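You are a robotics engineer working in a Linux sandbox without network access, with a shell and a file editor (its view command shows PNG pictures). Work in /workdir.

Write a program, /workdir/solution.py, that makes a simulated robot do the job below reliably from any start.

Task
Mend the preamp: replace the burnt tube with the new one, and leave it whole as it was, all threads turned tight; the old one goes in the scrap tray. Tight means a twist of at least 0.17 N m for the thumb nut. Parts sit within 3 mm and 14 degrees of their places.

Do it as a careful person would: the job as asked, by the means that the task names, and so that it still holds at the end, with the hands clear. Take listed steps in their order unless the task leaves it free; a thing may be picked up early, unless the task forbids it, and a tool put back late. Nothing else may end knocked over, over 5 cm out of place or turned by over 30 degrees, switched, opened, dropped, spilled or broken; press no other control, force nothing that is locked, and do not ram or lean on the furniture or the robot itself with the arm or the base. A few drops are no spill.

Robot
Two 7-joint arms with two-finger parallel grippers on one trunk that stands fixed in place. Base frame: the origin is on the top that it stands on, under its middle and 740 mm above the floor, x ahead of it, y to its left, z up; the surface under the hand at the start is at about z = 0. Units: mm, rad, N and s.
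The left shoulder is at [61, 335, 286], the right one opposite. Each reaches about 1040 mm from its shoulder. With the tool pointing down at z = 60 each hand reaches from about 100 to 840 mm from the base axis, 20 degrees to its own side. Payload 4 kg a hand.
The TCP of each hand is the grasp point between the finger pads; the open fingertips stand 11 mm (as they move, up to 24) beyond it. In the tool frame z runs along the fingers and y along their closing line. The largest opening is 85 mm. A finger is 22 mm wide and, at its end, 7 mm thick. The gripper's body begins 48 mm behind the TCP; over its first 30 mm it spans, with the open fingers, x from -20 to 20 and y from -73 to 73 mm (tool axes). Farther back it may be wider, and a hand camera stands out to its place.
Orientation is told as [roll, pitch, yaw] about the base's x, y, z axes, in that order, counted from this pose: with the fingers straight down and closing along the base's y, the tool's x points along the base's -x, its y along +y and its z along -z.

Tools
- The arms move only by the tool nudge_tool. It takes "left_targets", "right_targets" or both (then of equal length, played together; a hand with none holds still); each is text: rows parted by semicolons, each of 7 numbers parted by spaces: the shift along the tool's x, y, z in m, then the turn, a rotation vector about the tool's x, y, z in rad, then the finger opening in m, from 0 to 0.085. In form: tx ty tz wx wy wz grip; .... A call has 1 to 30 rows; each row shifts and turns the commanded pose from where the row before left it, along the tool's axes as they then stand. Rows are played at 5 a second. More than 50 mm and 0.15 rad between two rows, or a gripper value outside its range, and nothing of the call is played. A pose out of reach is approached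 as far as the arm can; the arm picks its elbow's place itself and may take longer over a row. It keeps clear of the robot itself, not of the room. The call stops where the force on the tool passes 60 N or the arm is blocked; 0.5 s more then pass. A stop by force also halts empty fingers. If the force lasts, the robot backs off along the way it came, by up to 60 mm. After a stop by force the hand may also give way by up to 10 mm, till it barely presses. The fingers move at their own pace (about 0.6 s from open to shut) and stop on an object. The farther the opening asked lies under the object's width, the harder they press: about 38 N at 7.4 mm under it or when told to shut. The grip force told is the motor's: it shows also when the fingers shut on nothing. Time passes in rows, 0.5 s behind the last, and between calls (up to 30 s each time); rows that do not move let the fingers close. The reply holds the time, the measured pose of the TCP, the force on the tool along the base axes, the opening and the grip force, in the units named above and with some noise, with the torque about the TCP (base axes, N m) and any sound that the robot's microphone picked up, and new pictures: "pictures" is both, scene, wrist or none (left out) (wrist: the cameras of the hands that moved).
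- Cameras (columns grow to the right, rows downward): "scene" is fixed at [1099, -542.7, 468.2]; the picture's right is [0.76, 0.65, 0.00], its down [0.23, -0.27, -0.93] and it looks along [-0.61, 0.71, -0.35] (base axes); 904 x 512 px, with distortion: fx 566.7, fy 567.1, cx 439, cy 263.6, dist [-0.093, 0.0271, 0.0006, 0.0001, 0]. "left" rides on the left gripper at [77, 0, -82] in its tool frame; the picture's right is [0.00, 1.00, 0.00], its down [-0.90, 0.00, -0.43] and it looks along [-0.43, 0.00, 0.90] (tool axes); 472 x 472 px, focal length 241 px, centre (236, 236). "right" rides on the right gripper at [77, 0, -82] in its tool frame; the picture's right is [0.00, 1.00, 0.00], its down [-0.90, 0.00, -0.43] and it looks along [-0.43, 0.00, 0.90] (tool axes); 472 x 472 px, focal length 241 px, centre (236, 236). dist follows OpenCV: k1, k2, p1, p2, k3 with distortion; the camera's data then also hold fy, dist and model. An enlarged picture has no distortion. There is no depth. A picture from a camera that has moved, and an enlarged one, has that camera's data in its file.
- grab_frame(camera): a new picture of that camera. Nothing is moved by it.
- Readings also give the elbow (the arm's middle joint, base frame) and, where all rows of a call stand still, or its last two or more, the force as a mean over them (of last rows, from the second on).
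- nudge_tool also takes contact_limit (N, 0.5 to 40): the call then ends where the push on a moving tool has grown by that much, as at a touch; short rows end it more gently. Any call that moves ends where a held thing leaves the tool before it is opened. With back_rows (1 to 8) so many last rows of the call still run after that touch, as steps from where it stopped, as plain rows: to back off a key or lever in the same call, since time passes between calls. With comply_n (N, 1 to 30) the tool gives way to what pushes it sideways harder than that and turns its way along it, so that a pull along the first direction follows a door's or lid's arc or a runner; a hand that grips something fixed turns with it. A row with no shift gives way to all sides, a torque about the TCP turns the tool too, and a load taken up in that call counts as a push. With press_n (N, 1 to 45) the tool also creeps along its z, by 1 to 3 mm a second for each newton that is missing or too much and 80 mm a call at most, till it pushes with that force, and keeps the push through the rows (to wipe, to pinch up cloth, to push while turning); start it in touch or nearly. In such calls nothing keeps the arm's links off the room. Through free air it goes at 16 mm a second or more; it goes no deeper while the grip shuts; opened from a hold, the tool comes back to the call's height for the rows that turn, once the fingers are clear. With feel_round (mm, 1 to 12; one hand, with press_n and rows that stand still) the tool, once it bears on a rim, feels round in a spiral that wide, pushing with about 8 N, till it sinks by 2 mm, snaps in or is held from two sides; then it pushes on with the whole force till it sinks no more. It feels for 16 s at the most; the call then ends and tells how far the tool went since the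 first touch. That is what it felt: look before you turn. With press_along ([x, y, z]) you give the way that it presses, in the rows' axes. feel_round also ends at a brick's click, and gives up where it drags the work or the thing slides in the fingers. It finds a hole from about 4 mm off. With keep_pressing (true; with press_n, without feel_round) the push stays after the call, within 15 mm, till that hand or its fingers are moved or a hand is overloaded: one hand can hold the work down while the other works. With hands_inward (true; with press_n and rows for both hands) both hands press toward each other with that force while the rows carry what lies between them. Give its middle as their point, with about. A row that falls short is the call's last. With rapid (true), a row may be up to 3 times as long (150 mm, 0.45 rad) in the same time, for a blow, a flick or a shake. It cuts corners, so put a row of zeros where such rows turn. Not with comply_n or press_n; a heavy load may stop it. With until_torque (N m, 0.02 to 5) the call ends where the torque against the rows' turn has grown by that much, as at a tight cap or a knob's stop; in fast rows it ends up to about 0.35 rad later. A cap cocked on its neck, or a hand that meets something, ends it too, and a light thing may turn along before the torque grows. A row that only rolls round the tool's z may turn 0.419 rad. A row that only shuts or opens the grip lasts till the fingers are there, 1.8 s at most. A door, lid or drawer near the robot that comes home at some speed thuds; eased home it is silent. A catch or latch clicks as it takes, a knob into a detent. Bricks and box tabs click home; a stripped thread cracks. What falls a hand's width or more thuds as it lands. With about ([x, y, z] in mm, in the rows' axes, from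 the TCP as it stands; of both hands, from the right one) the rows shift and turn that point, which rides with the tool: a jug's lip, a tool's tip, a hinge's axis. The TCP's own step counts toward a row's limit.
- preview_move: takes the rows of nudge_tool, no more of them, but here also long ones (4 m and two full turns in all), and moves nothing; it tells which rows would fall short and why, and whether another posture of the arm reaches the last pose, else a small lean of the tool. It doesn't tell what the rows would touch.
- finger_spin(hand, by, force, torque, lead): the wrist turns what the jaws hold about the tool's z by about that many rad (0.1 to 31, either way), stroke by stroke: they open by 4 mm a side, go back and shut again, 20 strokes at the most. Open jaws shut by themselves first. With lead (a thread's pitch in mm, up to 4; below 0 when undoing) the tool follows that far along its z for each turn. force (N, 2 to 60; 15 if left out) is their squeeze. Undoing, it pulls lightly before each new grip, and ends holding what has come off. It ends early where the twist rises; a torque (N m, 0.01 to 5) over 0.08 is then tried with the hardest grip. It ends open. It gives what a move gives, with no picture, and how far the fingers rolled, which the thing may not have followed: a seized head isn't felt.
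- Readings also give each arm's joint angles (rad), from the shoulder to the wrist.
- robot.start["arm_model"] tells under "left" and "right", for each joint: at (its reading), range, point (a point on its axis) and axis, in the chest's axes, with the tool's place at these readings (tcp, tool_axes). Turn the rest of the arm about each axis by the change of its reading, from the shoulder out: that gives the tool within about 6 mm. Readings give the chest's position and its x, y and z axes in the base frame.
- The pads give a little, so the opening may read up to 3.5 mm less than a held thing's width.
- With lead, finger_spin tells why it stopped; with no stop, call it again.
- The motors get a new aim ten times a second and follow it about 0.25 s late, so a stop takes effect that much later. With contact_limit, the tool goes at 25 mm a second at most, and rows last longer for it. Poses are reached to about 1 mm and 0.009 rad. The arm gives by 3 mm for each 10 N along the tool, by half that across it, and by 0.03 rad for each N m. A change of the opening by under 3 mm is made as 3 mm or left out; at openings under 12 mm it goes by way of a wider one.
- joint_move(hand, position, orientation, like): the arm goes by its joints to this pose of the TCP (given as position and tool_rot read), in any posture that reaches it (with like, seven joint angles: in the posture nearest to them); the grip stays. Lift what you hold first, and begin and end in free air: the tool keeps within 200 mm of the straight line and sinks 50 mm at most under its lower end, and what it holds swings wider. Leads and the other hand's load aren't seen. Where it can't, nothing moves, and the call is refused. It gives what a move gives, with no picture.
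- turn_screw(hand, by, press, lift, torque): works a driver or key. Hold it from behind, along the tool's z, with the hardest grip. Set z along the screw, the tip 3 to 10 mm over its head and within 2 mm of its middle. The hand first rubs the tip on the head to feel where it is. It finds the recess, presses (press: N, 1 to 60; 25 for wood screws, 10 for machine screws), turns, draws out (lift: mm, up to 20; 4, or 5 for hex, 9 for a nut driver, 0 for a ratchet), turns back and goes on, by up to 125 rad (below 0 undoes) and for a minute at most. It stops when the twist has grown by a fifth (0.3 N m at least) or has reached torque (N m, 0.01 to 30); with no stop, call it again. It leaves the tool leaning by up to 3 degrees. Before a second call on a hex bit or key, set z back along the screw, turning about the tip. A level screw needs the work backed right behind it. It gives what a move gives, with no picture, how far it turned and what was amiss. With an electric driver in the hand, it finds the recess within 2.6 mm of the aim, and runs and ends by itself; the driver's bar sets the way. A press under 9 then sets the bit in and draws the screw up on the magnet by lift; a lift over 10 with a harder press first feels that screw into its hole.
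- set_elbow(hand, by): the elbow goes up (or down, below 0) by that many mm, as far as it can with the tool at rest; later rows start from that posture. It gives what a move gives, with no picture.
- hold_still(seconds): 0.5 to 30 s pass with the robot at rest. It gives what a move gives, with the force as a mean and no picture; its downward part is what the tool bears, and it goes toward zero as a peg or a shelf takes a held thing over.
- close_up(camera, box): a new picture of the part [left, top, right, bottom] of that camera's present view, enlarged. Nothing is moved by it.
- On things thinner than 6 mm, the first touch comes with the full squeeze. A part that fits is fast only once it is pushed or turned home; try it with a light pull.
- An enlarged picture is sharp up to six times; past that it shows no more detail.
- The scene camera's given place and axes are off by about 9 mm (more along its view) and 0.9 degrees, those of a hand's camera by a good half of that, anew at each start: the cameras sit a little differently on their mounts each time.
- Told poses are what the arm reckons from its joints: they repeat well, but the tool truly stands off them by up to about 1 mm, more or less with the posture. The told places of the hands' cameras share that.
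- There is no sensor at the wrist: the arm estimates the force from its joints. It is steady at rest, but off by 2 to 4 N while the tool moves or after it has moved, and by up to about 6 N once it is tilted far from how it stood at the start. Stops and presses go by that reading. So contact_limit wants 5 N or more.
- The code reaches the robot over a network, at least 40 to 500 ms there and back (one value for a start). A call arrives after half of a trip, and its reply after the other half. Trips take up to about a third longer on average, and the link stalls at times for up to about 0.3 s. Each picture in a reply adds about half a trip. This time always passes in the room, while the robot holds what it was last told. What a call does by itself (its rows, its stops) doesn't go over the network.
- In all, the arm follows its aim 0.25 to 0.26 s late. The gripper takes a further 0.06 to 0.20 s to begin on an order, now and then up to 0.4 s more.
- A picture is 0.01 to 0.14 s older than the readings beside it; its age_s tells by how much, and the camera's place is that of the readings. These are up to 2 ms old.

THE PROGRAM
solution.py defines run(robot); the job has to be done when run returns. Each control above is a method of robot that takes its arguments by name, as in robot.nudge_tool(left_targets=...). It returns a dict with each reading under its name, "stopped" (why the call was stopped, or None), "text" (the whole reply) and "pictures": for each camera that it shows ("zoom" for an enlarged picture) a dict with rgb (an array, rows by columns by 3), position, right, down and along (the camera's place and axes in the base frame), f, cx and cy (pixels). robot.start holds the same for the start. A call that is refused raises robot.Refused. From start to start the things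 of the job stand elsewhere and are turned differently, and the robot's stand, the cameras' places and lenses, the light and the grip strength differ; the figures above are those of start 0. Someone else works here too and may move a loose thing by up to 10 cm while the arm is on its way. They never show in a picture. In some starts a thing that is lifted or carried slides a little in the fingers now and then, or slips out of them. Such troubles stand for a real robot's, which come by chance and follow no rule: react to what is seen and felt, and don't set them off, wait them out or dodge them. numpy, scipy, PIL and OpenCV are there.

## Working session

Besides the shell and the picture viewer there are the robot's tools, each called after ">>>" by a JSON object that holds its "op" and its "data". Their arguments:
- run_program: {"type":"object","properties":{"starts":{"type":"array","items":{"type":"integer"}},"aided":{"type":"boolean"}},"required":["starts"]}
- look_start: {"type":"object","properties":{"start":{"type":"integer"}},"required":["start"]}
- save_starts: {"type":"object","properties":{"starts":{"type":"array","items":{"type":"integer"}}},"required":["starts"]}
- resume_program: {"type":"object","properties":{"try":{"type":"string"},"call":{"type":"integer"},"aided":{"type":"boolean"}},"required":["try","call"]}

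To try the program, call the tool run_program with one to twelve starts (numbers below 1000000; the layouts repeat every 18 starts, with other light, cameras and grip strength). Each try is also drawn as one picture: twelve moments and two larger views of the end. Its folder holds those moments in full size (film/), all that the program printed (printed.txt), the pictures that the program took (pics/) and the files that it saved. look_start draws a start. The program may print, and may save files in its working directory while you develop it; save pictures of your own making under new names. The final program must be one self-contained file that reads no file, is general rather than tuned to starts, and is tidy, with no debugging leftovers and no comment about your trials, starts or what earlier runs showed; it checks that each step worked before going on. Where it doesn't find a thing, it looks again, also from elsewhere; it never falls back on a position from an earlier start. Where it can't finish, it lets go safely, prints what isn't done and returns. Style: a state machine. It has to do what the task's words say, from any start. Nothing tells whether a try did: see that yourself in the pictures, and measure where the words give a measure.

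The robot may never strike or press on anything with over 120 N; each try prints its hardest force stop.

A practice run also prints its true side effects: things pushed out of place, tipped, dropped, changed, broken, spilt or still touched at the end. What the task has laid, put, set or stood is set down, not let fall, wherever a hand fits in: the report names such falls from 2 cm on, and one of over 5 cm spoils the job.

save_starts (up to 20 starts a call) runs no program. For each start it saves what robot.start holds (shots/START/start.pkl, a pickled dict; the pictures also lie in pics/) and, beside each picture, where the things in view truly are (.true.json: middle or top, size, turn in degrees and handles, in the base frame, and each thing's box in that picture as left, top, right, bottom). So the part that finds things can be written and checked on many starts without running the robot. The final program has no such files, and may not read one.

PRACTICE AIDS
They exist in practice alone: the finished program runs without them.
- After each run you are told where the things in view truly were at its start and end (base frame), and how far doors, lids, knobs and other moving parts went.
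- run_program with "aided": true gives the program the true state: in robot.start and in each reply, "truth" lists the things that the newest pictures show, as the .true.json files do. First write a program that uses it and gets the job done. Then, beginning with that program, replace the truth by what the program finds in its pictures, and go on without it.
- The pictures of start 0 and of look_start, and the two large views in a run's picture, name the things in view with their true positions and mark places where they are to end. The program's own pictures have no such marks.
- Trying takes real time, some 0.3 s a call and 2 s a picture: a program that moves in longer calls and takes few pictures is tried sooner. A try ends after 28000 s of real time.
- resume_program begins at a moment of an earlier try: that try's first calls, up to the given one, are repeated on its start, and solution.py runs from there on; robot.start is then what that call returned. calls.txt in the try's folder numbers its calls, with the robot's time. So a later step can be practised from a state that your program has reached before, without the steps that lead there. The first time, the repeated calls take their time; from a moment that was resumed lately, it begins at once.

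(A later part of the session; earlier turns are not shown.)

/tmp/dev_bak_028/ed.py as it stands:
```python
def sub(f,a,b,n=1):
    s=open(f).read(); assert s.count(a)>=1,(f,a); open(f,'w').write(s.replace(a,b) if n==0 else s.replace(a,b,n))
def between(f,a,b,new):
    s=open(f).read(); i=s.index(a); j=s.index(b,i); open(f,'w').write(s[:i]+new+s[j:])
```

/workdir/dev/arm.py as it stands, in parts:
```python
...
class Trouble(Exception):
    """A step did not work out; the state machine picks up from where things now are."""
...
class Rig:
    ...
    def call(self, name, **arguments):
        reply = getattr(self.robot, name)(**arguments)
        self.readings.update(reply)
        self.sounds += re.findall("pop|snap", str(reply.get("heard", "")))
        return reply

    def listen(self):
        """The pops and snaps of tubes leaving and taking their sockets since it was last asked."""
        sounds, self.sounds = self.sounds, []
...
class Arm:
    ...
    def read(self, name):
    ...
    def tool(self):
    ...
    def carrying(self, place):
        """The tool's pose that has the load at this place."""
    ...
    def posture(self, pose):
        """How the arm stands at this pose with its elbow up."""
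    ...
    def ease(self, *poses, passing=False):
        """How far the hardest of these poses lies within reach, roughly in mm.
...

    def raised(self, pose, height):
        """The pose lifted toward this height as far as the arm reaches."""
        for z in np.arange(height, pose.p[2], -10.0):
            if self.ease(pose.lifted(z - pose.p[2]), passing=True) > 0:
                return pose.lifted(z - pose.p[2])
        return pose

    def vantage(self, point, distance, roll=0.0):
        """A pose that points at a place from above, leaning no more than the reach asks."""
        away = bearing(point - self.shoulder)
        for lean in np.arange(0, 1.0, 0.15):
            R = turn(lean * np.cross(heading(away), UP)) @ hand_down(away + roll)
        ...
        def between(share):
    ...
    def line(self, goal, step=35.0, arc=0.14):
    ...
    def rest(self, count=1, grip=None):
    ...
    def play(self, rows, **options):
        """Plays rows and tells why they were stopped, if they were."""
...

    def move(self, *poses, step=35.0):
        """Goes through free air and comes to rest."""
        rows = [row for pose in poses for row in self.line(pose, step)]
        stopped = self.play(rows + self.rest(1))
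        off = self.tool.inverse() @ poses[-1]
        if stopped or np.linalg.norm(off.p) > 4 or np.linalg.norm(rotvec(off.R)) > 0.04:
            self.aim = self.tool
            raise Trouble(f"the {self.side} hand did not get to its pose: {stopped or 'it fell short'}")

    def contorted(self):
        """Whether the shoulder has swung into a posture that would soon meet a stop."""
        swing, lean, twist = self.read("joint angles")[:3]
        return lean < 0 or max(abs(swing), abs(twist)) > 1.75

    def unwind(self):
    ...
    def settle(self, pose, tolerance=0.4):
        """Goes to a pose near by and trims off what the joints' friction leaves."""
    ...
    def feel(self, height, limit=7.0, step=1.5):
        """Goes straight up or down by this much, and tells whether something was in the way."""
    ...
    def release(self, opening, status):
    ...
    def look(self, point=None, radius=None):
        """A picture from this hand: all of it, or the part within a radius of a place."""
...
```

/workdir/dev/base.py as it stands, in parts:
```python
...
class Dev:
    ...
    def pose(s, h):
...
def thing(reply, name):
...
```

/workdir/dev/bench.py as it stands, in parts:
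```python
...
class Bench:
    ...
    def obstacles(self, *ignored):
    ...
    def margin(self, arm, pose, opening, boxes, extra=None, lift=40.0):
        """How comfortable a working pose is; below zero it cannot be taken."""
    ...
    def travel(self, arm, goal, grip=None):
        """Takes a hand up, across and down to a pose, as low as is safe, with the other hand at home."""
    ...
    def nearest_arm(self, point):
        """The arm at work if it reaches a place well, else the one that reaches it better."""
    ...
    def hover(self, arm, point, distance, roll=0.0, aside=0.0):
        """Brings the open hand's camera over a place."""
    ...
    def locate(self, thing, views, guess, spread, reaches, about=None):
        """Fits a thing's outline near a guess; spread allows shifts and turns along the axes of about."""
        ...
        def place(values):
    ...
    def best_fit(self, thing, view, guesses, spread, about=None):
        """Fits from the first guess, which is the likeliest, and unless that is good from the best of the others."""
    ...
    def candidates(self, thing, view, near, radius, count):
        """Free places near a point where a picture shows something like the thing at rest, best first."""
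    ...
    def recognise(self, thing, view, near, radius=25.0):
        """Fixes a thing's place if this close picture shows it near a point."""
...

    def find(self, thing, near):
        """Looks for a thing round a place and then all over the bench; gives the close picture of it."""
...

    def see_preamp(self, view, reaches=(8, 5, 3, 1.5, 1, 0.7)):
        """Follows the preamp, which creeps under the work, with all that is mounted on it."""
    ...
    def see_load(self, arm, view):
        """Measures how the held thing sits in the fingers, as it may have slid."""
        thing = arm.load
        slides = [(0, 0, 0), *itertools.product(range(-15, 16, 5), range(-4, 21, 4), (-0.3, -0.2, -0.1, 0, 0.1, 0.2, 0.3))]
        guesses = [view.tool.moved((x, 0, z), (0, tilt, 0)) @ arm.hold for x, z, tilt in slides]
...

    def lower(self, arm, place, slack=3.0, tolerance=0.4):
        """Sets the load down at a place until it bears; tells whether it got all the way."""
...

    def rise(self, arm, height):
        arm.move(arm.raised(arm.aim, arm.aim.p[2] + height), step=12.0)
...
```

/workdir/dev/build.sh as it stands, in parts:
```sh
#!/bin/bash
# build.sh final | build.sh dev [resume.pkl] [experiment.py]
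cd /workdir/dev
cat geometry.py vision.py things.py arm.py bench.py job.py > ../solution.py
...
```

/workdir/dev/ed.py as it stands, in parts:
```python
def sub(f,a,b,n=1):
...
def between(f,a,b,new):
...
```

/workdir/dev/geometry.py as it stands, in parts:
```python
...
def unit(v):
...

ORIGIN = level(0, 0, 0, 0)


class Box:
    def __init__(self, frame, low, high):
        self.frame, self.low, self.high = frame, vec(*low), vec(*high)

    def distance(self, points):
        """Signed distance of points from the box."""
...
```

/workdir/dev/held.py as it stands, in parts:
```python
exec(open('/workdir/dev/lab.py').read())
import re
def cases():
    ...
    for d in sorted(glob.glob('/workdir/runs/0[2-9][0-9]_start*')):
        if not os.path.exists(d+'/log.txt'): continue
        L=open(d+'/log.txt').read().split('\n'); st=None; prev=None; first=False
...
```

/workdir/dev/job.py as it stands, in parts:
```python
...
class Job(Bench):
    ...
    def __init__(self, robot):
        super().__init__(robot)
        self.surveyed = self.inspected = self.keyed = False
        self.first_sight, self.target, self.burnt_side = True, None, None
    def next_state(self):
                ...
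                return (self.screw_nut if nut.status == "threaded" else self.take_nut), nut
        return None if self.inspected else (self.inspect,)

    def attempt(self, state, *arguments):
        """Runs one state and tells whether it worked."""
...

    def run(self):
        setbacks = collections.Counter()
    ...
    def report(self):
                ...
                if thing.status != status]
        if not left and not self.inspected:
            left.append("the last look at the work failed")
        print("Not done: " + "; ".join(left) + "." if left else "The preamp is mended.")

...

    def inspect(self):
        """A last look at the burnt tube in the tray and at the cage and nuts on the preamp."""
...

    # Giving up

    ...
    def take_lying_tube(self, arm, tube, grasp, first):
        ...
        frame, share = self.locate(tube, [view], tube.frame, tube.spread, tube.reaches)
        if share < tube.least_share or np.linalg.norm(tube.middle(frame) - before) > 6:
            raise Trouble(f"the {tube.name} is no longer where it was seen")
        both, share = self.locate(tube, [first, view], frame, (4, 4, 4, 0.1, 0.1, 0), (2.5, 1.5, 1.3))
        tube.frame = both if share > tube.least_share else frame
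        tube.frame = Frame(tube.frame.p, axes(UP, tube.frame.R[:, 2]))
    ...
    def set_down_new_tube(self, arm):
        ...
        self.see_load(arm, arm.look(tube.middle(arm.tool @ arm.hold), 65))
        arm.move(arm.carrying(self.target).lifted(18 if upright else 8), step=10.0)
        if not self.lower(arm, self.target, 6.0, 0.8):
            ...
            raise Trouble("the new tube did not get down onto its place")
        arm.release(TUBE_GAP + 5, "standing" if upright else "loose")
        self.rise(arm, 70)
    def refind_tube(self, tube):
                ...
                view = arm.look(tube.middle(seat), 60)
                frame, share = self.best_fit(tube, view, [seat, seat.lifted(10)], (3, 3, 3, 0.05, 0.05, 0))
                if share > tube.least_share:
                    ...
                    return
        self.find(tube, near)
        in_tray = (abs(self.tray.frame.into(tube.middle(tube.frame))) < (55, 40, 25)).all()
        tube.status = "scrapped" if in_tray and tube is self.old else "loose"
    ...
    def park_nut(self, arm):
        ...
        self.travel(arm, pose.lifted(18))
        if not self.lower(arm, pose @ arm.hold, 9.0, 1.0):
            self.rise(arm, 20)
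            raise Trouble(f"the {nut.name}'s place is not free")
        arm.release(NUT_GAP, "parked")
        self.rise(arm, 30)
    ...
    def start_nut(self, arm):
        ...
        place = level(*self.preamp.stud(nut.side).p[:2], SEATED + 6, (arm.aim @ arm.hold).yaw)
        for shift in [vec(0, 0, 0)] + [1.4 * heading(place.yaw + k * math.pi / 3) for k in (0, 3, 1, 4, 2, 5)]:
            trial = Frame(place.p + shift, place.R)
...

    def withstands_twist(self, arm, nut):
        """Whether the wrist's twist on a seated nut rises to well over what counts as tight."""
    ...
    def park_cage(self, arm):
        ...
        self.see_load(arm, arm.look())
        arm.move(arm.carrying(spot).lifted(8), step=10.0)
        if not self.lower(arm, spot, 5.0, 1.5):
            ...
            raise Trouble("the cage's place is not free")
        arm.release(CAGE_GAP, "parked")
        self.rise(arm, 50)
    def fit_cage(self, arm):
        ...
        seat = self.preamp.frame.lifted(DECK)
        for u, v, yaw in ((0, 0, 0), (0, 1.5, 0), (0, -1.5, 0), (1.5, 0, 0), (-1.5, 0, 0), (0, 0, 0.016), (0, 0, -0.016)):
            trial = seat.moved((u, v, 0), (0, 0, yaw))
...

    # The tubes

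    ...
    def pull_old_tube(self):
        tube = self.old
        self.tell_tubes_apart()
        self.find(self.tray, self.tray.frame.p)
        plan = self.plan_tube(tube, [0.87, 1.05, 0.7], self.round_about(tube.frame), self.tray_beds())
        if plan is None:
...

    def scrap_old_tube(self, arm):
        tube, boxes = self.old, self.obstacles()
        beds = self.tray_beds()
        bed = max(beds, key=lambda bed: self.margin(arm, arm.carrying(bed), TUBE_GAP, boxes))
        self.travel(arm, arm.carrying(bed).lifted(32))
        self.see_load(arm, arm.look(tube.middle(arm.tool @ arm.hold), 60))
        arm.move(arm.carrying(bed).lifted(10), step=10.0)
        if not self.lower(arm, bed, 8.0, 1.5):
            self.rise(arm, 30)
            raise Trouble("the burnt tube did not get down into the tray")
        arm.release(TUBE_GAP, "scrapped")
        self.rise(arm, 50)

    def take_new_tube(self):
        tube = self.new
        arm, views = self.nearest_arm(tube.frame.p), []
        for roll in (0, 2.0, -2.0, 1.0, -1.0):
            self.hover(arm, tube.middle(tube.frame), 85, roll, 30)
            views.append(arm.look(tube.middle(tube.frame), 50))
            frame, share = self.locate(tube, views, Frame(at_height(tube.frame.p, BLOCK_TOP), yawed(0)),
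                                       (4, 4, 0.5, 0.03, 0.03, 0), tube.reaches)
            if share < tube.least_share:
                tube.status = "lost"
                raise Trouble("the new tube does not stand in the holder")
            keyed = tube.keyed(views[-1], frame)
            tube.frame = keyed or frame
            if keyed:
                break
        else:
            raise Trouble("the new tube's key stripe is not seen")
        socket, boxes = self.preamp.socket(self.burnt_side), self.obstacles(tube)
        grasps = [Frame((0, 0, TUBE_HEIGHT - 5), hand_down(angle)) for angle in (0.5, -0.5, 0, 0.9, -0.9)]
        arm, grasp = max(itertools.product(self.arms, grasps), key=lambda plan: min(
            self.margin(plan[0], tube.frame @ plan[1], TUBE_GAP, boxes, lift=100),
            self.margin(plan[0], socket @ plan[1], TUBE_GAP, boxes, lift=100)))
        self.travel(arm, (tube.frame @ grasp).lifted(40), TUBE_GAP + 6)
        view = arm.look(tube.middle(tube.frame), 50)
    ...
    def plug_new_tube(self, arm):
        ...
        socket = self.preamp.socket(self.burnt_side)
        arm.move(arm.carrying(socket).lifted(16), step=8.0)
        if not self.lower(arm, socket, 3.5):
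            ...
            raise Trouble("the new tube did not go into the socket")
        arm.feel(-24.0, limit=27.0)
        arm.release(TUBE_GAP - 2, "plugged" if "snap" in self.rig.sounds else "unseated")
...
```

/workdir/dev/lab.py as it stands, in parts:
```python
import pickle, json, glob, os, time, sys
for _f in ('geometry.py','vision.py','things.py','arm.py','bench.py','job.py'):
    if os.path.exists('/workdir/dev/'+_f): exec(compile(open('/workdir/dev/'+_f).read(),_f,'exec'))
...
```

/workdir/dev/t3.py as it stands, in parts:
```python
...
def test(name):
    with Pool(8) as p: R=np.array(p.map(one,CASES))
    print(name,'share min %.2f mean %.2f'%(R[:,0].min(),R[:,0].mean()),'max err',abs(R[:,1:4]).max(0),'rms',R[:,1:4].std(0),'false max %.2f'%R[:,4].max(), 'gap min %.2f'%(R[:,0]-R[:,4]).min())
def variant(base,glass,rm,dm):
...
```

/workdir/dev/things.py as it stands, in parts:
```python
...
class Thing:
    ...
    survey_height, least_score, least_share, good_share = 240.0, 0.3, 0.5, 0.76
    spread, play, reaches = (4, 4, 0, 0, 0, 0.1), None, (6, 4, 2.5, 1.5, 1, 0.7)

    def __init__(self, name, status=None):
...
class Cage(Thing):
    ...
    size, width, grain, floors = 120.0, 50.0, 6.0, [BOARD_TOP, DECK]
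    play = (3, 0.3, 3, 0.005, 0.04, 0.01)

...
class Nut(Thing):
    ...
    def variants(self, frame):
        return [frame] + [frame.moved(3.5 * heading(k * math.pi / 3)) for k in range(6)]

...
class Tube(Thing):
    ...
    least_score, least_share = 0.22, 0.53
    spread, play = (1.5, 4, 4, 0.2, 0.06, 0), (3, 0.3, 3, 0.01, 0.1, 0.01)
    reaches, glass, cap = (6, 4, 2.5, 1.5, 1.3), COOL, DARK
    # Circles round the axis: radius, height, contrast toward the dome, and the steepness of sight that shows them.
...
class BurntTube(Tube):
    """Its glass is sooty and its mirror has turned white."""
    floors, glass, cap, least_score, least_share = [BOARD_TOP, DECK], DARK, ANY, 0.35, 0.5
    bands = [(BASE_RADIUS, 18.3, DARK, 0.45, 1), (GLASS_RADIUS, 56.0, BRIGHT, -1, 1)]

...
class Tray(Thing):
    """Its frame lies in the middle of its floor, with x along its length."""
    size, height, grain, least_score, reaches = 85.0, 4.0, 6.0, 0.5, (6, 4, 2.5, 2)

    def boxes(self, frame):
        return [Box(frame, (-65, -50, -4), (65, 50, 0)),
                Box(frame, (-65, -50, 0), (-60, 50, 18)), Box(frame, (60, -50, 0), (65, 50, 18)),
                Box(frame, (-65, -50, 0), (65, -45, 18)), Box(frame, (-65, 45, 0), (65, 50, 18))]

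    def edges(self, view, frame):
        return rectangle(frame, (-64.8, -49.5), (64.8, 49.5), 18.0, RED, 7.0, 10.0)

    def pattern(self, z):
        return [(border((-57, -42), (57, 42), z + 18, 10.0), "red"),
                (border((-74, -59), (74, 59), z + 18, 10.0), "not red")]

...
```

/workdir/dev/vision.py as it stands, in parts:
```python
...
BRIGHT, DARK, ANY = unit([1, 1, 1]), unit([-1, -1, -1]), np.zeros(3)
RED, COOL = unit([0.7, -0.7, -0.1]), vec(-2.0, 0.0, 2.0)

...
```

View /tmp/a.png

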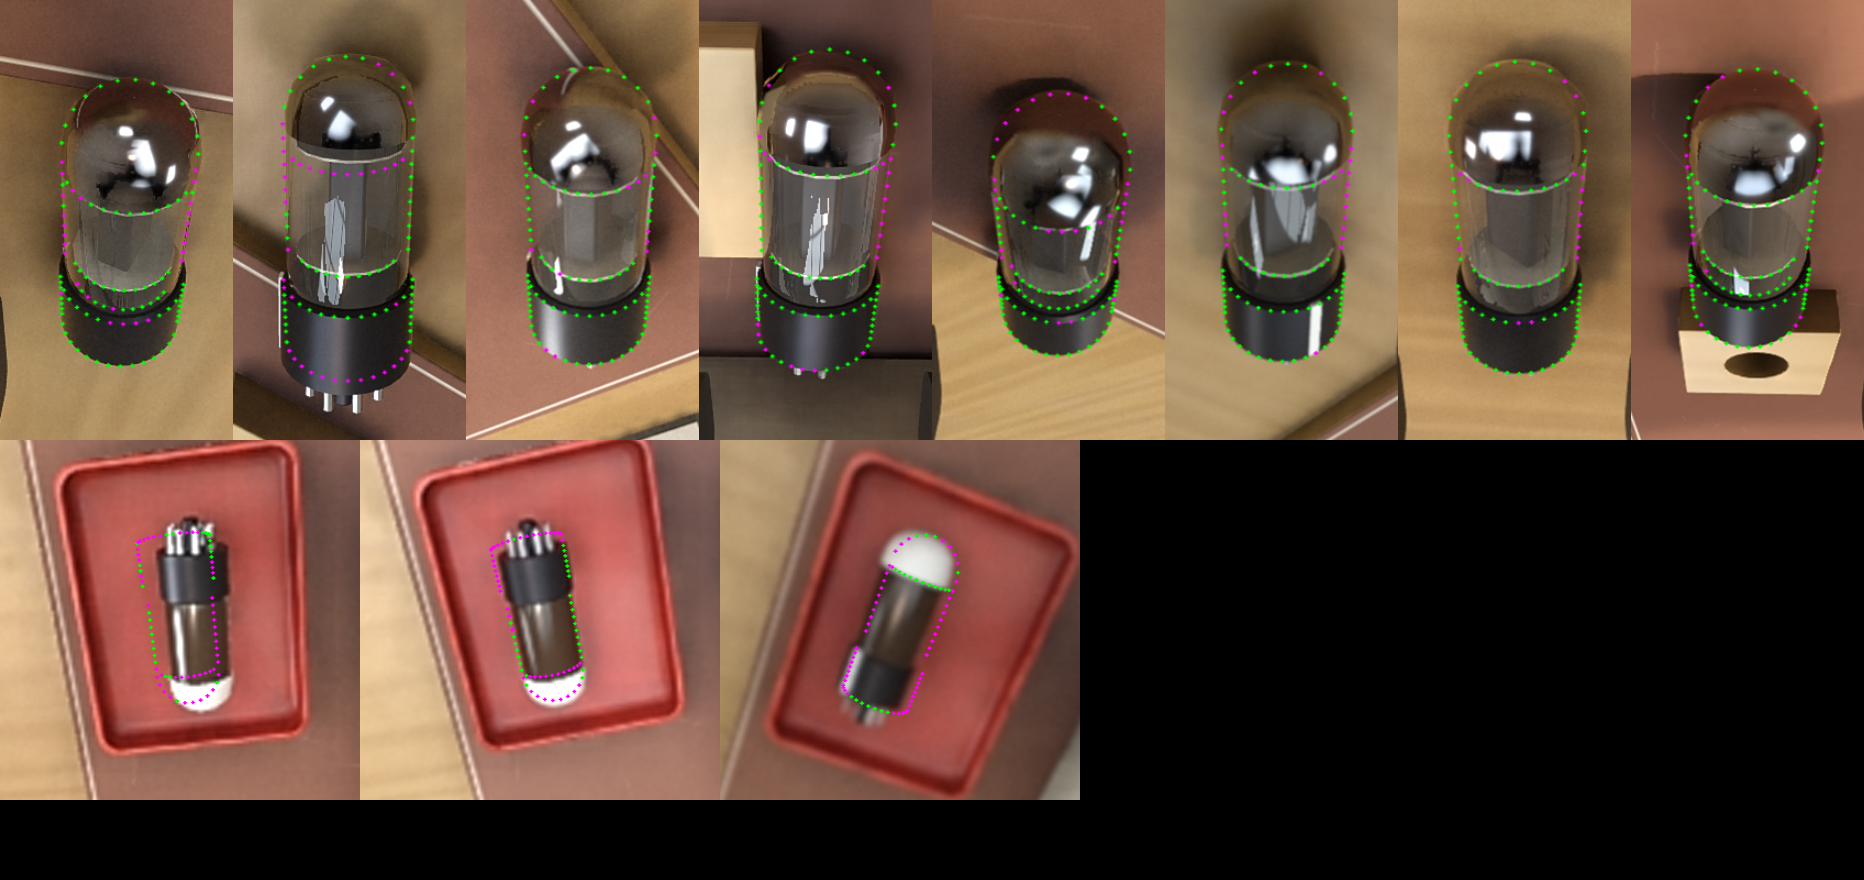

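```bash
cd /workdir/dev && cat > t12.py <<'E'
exec(open('/workdir/dev/lab.py').read())
import re
C=[]
for d in sorted(glob.glob('/workdir/runs/02[68]_*')):
    L=open(d+'/log.txt').read().split('inspect')[0]; run=d.split('/')[-1]
    if run.endswith('t16') or run=='028_start7': continue
    for n in re.findall(r'v(\d+) recognise:scrap',L):
        n=int(n); v,b=vload(run,n); v8,b8=vload(run,8)
        if n<4: continue
        if n<8: b=b8; v.place(v8.d['mount']); v.gain=v8.gain
        b.tray.frame=None
        C.append((run,n,v,b,b8.preamp.frame.moved((5,215,13))))
def test(name):
    R=[]
    for run,n,v,b,g in C:
        c=b.candidates(b.tray,v,g.p,25 if n>8 else 110,1)
        if not c: print('none',run,n); continue
        f,s=b.best_fit(b.tray,v,c,b.tray.spread); R.append([n>8,s,*g.into(f.p)[:2],np.degrees(wrap(2*(f.yaw-g.yaw))/2)])
    R=np.array(R)
    for k in (0,1): r=R[R[:,0]==k]; print(name,k,len(r),'share min %.2f mean %.2f'%(r[:,1].min(),r[:,1].mean()),'err max',abs(r[:,2:]).max(0),'mean',r[:,2:].mean(0))
if len(sys.argv)<2:
    test('now')
    sheet([draw(v,b.tray.edges(v,g),1,2) for run,n,v,b,g in C if n>8][:8],4)
E
python3 t12.py
```

```text
now 0 14 share min 0.38 mean 0.74 err max [5.55 7.15 8.49] mean [-0.31 -2.74 -0.57]
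now 1 14 share min 0.63 mean 0.81 err max [3.   9.01 0.73] mean [0.39 4.91 0.03]
```

View /tmp/a.png

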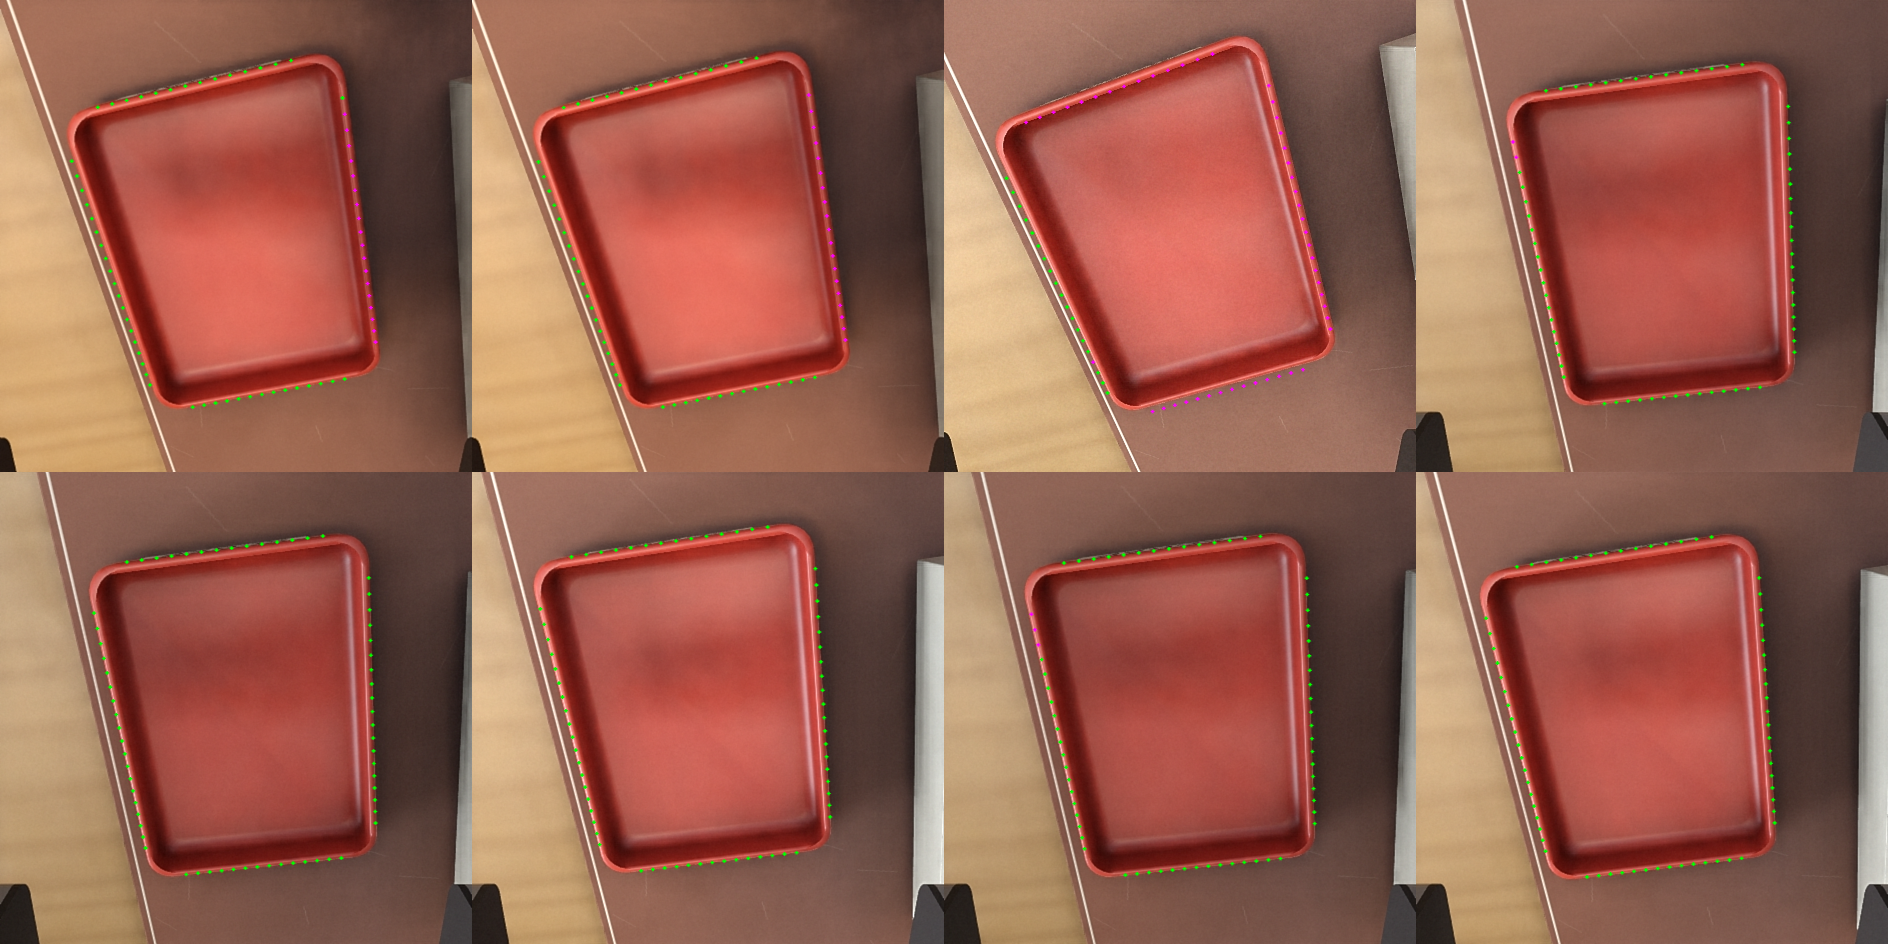

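```bash
cd /workdir/dev && python3 - <<'E'
from ed import *
sub('vision.py','unit([0.7, -0.7, -0.1])','unit([0.85, -0.45, -0.15])')
sub('things.py','''        return rectangle(frame, (-64.8, -49.5), (64.8, 49.5), 18.0, RED, 7.0, 10.0)''','''        return rectangle(frame, (-64.5, -49.0), (64.5, 49.0), 18.0, RED, 7.0, 10.0)''')
sub('things.py','''        return [(border((-57, -42), (57, 42), z + 18, 10.0), "red"),
                (border((-74, -59), (74, 59), z + 18, 10.0), "not red")]''','''        return [(border((-x, 15 - x), (x, x - 15), z + 22, 10.0), names)
                for x, names in ((55, "red"), (62, "red"), (67, "not red"), (74, "not red"))]''')
E
python3 t12.py
```

```text
none 028_start10 4
none 028_start5 4
now 0 12 share min 0.52 mean 0.73 err max [5.25 4.15 0.37] mean [-0.18 -1.36 -0.15]
now 1 14 share min 0.72 mean 0.76 err max [3.14 2.45 0.62] mean [ 0.46 -0.54 -0.04]
```

```bash
cd /workdir/dev && cat > /tmp/q.py <<'E'
import sys; sys.argv.append('x')
exec(open('/workdir/dev/t12.py').read())
for x,y,h in ((64.5,49,18),(63.5,48,18),(63,48,19),(63,48,20),(63,48,21),(64,49,20),(62.5,47.5,22)):
    Tray.edges=lambda s,v,f: rectangle(f,(-x,-y),(x,y),h,RED,7.,10.)
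    Tray.least_score=0.35
    test(str((x,y,h)))
E
python3 /tmp/q.py
```

```text
(64.5, 49, 18) 0 14 share min 0.52 mean 0.70 err max [ 5.25 10.35  0.37] mean [-0.22 -2.23 -0.13]
(64.5, 49, 18) 1 14 share min 0.72 mean 0.76 err max [3.14 2.45 0.62] mean [ 0.46 -0.54 -0.04]
(63.5, 48, 18) 0 14 share min 0.50 mean 0.54 err max [ 4.73 11.2   0.43] mean [ 0.41 -3.25 -0.1 ]
(63.5, 48, 18) 1 14 share min 0.50 mean 0.50 err max [4.24 3.46 0.67] mean [ 1.58 -1.04 -0.01]
(63, 48, 19) 0 14 share min 0.50 mean 0.56 err max [4.15 6.18 0.46] mean [ 0.7  -3.46 -0.11]
(63, 48, 19) 1 14 share min 0.50 mean 0.50 err max [4.77 3.33 0.7 ] mean [ 2.12 -0.96 -0.  ]
(63, 48, 20) 0 14 share min 0.50 mean 0.57 err max [4.31 6.96 0.44] mean [ 0.68 -4.22 -0.1 ]
(63, 48, 20) 1 14 share min 0.50 mean 0.50 err max [4.78 3.18 0.65] mean [ 2.15 -1.25 -0.02]
(63, 48, 21) 0 14 share min 0.50 mean 0.57 err max [4.4  7.75 0.43] mean [ 0.67 -4.69 -0.11]
(63, 48, 21) 1 14 share min 0.50 mean 0.51 err max [4.8  3.03 0.63] mean [ 2.17 -1.01 -0.03]
(64, 49, 20) 0 14 share min 0.50 mean 0.74 err max [ 4.88 11.9   0.39] mean [ 0.06 -3.71 -0.16]
(64, 49, 20) 1 14 share min 1.00 mean 1.00 err max [3.68 1.91 0.68] mean [ 1.06 -0.13 -0.03]
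(62.5, 47.5, 22) 0 14 share min 0.50 mean 0.57 err max [3.87 9.09 0.44] mean [ 0.95 -5.94 -0.11]
(62.5, 47.5, 22) 1 14 share min 0.50 mean 0.50 err max [5.32 3.39 0.65] mean [ 2.72 -1.39 -0.02]
```

```bash
cd /workdir/dev && python3 - <<'E'
from ed import *
sub('things.py','(-64.5, -49.0), (64.5, 49.0), 18.0','(-64.5, -49.2), (64.5, 49.2), 20.0')
sub('things.py','85.0, 4.0, 6.0, 0.5, (6, 4, 2.5, 2)','85.0, 4.0, 5.0, 0.35, (6, 4, 2.5, 2)')
sub('things.py','''Box(frame, (-65, -50, 0), (-60, 50, 18)), Box(frame, (60, -50, 0), (65, 50, 18)),
                Box(frame, (-65, -50, 0), (65, -45, 18)), Box(frame, (-65, 45, 0), (65, 50, 18))]''','''Box(frame, (-65, -50, 0), (-60, 50, 20)), Box(frame, (60, -50, 0), (65, 50, 20)),
                Box(frame, (-65, -50, 0), (65, -45, 20)), Box(frame, (-65, 45, 0), (65, 50, 20))]''')
between('arm.py','    def raised(','    def vantage(','''    def raised(self, pose, height):
        """The pose lifted toward this height as far as the arm reaches, drawn in a little if need be."""
        for lift in np.arange(height - pose.p[2], 0, -10.0):
            lifted = pose.lifted(lift)
            inward = 1.2 * max(self.posture(lifted).stretch - 720, 0)
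            lifted.p -= inward * heading(bearing(pose.p - self.shoulder))
            if inward < 6 + 0.25 * lift and self.ease(lifted, passing=True) > 0:
                return lifted
        return pose

''')
between('arm.py','    def move(','    def contorted(','''    def move(self, *poses, step=35.0):
        """Goes through free air and comes to rest; a second go takes out the drift of a long way."""
        for way, drift, slack in ((poses, 1.8, 15.0), (poses[-1:], 4.0, 4.0)):
            stopped = self.play([row for pose in way for row in self.line(pose, step)] + self.rest(1))
            off = self.tool.inverse() @ poses[-1]
            miss = max(np.linalg.norm(off.p), 100 * np.linalg.norm(rotvec(off.R)))
            if not stopped and miss < drift:
                return
            self.aim = self.tool
            if stopped or miss > slack:
                break
        raise Trouble(f"the {self.side} hand did not get to its pose: {stopped or 'it fell short'}")

''')
between('bench.py','    def find(','    def see_preamp(','''    def attempt(self, action, *arguments):
        """Tells whether an action worked."""
        try:
            action(*arguments)
            return True
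        except (Trouble, self.rig.robot.Refused) as trouble:
            print(f"{action.__name__}: {trouble}")
            return False

    def look_down(self, point, distance, roll=0.0):
        """Brings a camera over a place; gives its arm, or None if neither gets there."""
        for arm in sorted(self.arms, key=lambda arm: arm is not self.nearest_arm(point)):
            if not arm.load and self.attempt(self.hover, arm, point, distance, roll):
                return arm
        return None

    def find(self, thing, near):
        """Looks for a thing round a place and then all over the bench; gives the close picture of it."""
        before, thing.frame = thing.frame, None
        spots = [(0, -200), (0, 200), (110, 0), (0, -420), (0, 420), (-130, -150), (-130, 150), (170, -300), (170, 300)]
        spots = sorted((self.station(u, v, 20) for u, v in spots), key=lambda spot: np.linalg.norm(spot - near))
        for index, spot in enumerate([at_height(near, 20)] + spots):
            arm = self.look_down(spot, thing.survey_height, (0.0, 0.9, -0.9)[index % 3])
            for guess in self.candidates(thing, arm.look(), spot, 240, 2) if arm else []:
                middle = thing.middle(guess)
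                arm = self.look_down(middle, 1.8 * thing.size)
                view = arm and arm.look(middle, thing.size + 15)
                if view and self.recognise(thing, view, middle):
                    return view
        thing.frame = before
        raise Trouble(f"the {thing.name} is nowhere to be seen")

''')
between('job.py','    def attempt(','    def run(','')
E
grep -n "def nearest_arm" -A8 bench.py | head -3
```

```text
81:    def nearest_arm(self, point):
82-        """The arm at work if it reaches a place well, else the one that reaches it better."""
83-        def merit(arm):
```

```bash
cd /workdir/dev && python3 - <<'E'
from ed import *
sub('arm.py','''        reply = getattr(self.robot, name)(**arguments)
''','''        try:
            reply = getattr(self.robot, name)(**arguments)
        except self.robot.Refused as refusal:
            for arm in self.arms:
                arm.aim = arm.tool
            raise Trouble(f"{name} was refused: {refusal}") from refusal
''')
sub('bench.py','except (Trouble, self.rig.robot.Refused) as trouble:','except Trouble as trouble:')
between('bench.py','    def lower(','    def rise(','''    def lower(self, arm, places, clearance, slack, tolerance=0.4):
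        """Feels the load down at one place after another, until it bears no higher than the slack allows."""
        for place in places:
            pose = arm.carrying(place)
            arm.settle(pose.lifted(clearance), tolerance)
            arm.feel(pose.p[2] - 6 - arm.aim.p[2])
            if arm.tool.p[2] < pose.p[2] + slack:
                return
            self.rise(arm, 4)
        self.rise(arm, 25)
        raise Trouble(f"the {arm.load.name} does not go down into its place")

''')
sub('geometry.py','''ORIGIN = level(0, 0, 0, 0)
''','''ORIGIN = level(0, 0, 0, 0)


def near_by(frame, distance, first_bearing=0.0):
    """The frame, and six more shifted level from it in opposite pairs."""
    shifts = [distance * heading(first_bearing + k * math.pi / 3) for k in (0, 3, 1, 4, 2, 5)]
    return [frame] + [Frame(frame.p + shift, frame.R) for shift in shifts]
''')
sub('things.py','return [frame] + [frame.moved(3.5 * heading(k * math.pi / 3)) for k in range(6)]','return near_by(frame, 3.5)')
sub('things.py','''    spread, play, reaches = (4, 4, 0, 0, 0, 0.1), None, (6, 4, 2.5, 1.5, 1, 0.7)
''','''    spread, reaches = (4, 4, 0, 0, 0, 0.1), (6, 4, 2.5, 1.5, 1, 0.7)
    play, tilts = None, [0.0]
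''')
sub('things.py','    play = (3, 0.3, 3, 0.005, 0.04, 0.01)','    play, tilts = (3, 0.3, 3, 0.005, 0.04, 0.01), [-0.1, 0.0, 0.1]')
sub('things.py','''    spread, play = (1.5, 4, 4, 0.2, 0.06, 0), (3, 0.3, 3, 0.01, 0.1, 0.01)
''','''    spread, play, tilts = (1.5, 4, 4, 0.2, 0.06, 0), (3, 0.3, 3, 0.01, 0.1, 0.01), np.linspace(-0.3, 0.3, 7)
''')
sub('things.py','''    floors, glass, cap, least_score, least_share = [BOARD_TOP, DECK], DARK, ANY, 0.35, 0.5
''','''    glass, cap, least_score, good_share = DARK, ANY, 0.35, 0.62
    play, tilts = (3, 0.3, 3, 0.01, 0.02, 0.01), [0.0]
''')
sub('bench.py','(-0.3, -0.2, -0.1, 0, 0.1, 0.2, 0.3))]','thing.tilts)]')
# job
sub('job.py','self.surveyed = self.inspected = self.keyed = False','self.surveyed = self.keyed = False')
sub('job.py','return None if self.inspected else (self.inspect,)','return None')
sub('job.py','''        if not left and not self.inspected:
            left.append("the last look at the work failed")
''','')
between('job.py','    def inspect(self)','    # Giving up','')
sub('job.py','''        if share < tube.least_share or np.linalg.norm(tube.middle(frame) - before) > 6:''','''        if share < 0.42 or np.linalg.norm(tube.middle(frame) - before) > 7:''')
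sub('job.py','tube.frame = both if share > tube.least_share else frame','tube.frame = both if share > 0.42 else frame')
between('job.py','''        arm.move(arm.carrying(self.target).lifted(18 if''','''        arm.release(TUBE_GAP + 5''','''        self.lower(arm, near_by(self.target, 5.0, arm.aim.yaw), 18 if upright else 8, 6.0, 0.8)
''')
sub('job.py','''self.best_fit(tube, view, [seat, seat.lifted(10)], (3, 3, 3, 0.05, 0.05, 0))''','''self.best_fit(tube, view, near_by(seat, 5.0) + [seat.lifted(10)], (3, 3, 3, 0.05, 0.05, 0))''')
sub('job.py','''        self.find(tube, near)
        in_tray''','''        tube.status = "missing" if tube is self.old else "lost"
        self.find(tube, near)
        in_tray''')
between('job.py','''        if not self.lower(arm, pose @ arm.hold''','''        arm.release(NUT_GAP, "parked")''','''        self.lower(arm, [pose @ arm.hold], 18, 9.0, 1.0)
''')
between('job.py','''        for shift in [vec(0, 0, 0)]''','''    def withstands_twist''','''        self.lower(arm, near_by(place, 1.4, place.yaw), 11, 2.5)
        arm.release(NUT_GAP, "threaded")

''')
between('job.py','''        arm.move(arm.carrying(spot).lifted(8)''','''        arm.release(CAGE_GAP, "parked")''','''        self.lower(arm, [spot], 8, 5.0, 1.5)
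''')
between('job.py','''        for u, v, yaw in ((0, 0, 0), (0, 1.5''','''    # The tubes''','''        twisted = [seat.moved((0, 0, 0), (0, 0, yaw)) for yaw in (0.016, -0.016)]
        self.lower(arm, near_by(seat, 1.5, seat.yaw + math.pi / 2) + twisted, 21, 3.0)
        arm.release(CAGE_GAP, "fitted")
        self.rise(arm, 50)

''')
between('job.py','    def scrap_old_tube(','        socket, boxes = self.preamp.socket(self.burnt_side), self.obstacles(tube)','''    def scrap_old_tube(self, arm):
        tube, tray, boxes = self.old, self.tray, self.obstacles()

        def bed():
            return max(self.tray_beds(), key=lambda bed: self.margin(arm, arm.carrying(bed), TUBE_GAP, boxes))

        self.travel(arm, arm.carrying(bed()).lifted(60))
        if self.locate(tray, [arm.look()], tray.frame, tray.spread, tray.reaches)[1] < tray.least_share:
            self.find(tray, tray.frame.p)
            boxes = self.obstacles()
            self.travel(arm, arm.carrying(bed()).lifted(60))
        self.see_load(arm, arm.look(tube.middle(arm.tool @ arm.hold), 60))
        arm.move(arm.carrying(bed()).lifted(30))
        self.lower(arm, near_by(bed(), 10.0, bed().yaw), 22, 12.0, 1.5)
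        arm.release(TUBE_GAP, "lost")
        self.refind_tube(tube)

    def take_new_tube(self):
        tube = self.new
        arm, views = self.nearest_arm(tube.frame.p), []
        frame, spread = level(*self.block.frame.p, 0), (3, 3, 0.5, 0.02, 0.02, 0)
        for roll in (0, 2.0, -2.0, 1.0, -1.0):
            self.hover(arm, tube.middle(frame), 85, roll, 30)
            views.append(arm.look(tube.middle(frame), 50))
            frame, share = self.best_fit(tube, views[-1], near_by(frame, 5.0), spread)
            if share < tube.least_share:
                tube.status = "lost"
                raise Trouble("the new tube does not stand in the holder")
            frame, _ = self.locate(tube, views, frame, spread, tube.reaches[2:])
            keyed = tube.keyed(views[-1], frame)
            tube.frame = keyed or frame
            if keyed:
                break
        else:
            raise Trouble("the new tube's key stripe is not seen")
''')
between('job.py','''        arm.move(arm.carrying(socket).lifted(16)''','''        arm.feel(-24.0, limit=27.0)''','''        self.lower(arm, near_by(socket, 2.5, arm.aim.yaw)[:3], 16, 3.5)
''')
E
grep -n "lower(" *.py | grep -v "^e[0-9]"; sed -n '/def settle/,/def feel/p' arm.py
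```

```text
bench.py:242:    def lower(self, arm, places, clearance, slack, tolerance=0.4):
job.py:220:        self.lower(arm, near_by(self.target, 5.0, arm.aim.yaw), 18 if upright else 8, 6.0, 0.8)
job.py:327:        self.lower(arm, [pose @ arm.hold], 18, 9.0, 1.0)
job.py:368:        self.lower(arm, near_by(place, 1.4, place.yaw), 11, 2.5)
job.py:446:        self.lower(arm, [spot], 8, 5.0, 1.5)
job.py:464:        self.lower(arm, near_by(seat, 1.5, seat.yaw + math.pi / 2) + twisted, 21, 3.0)
job.py:519:        self.lower(arm, near_by(bed(), 10.0, bed().yaw), 22, 12.0, 1.5)
job.py:567:        self.lower(arm, near_by(socket, 2.5, arm.aim.yaw)[:3], 16, 3.5)
    def settle(self, pose, tolerance=0.4):
        """Goes to a pose near by and trims off what the joints' friction leaves."""
        self.move(pose, step=10.0)
        for _ in range(4):
            off = pose.p - self.tool.p
            if np.hypot(*off[:2]) < tolerance:
                break
            self.play(self.line(Frame(self.aim.p + at_height(off, 0), self.aim.R)) + self.rest(1))

    def feel(self, height, limit=7.0, step=1.5):
```

```bash
cd /workdir/dev && python3 - <<'E'
from ed import *
between('bench.py','        for index, spot in enumerate([at_height(near','    def see_preamp(','''        try:
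            for index, spot in enumerate([at_height(near, 20)] + spots):
                arm = self.look_down(spot, thing.survey_height, (0.0, 0.9, -0.9)[index % 3])
                for guess in self.candidates(thing, arm.look(), spot, 240, 2) if arm else []:
                    middle = thing.middle(guess)
                    arm = self.look_down(middle, 1.8 * thing.size)
                    view = arm and arm.look(middle, thing.size + 15)
                    if view and self.recognise(thing, view, middle):
                        return view
            raise Trouble(f"the {thing.name} is nowhere to be seen")
        finally:
            thing.frame = thing.frame or before

''')
sub('job.py','''        self.tell_tubes_apart()
        self.find(self.tray, self.tray.frame.p)
''','''        self.tell_tubes_apart()
''')
sub('job.py','''        if self.locate(tray, [arm.look()], tray.frame, tray.spread, tray.reaches)[1] < tray.least_share:
''','''        frame, share = self.locate(tray, [arm.look()], tray.frame, tray.spread, (10, 8) + tray.reaches)
        if share > 0.7:
            tray.frame = frame
        else:
''')
E
./build.sh dev "" p0.py && python3 -m pyflakes ../solution.py 2>/dev/null | head
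```

```text
(no output)
```

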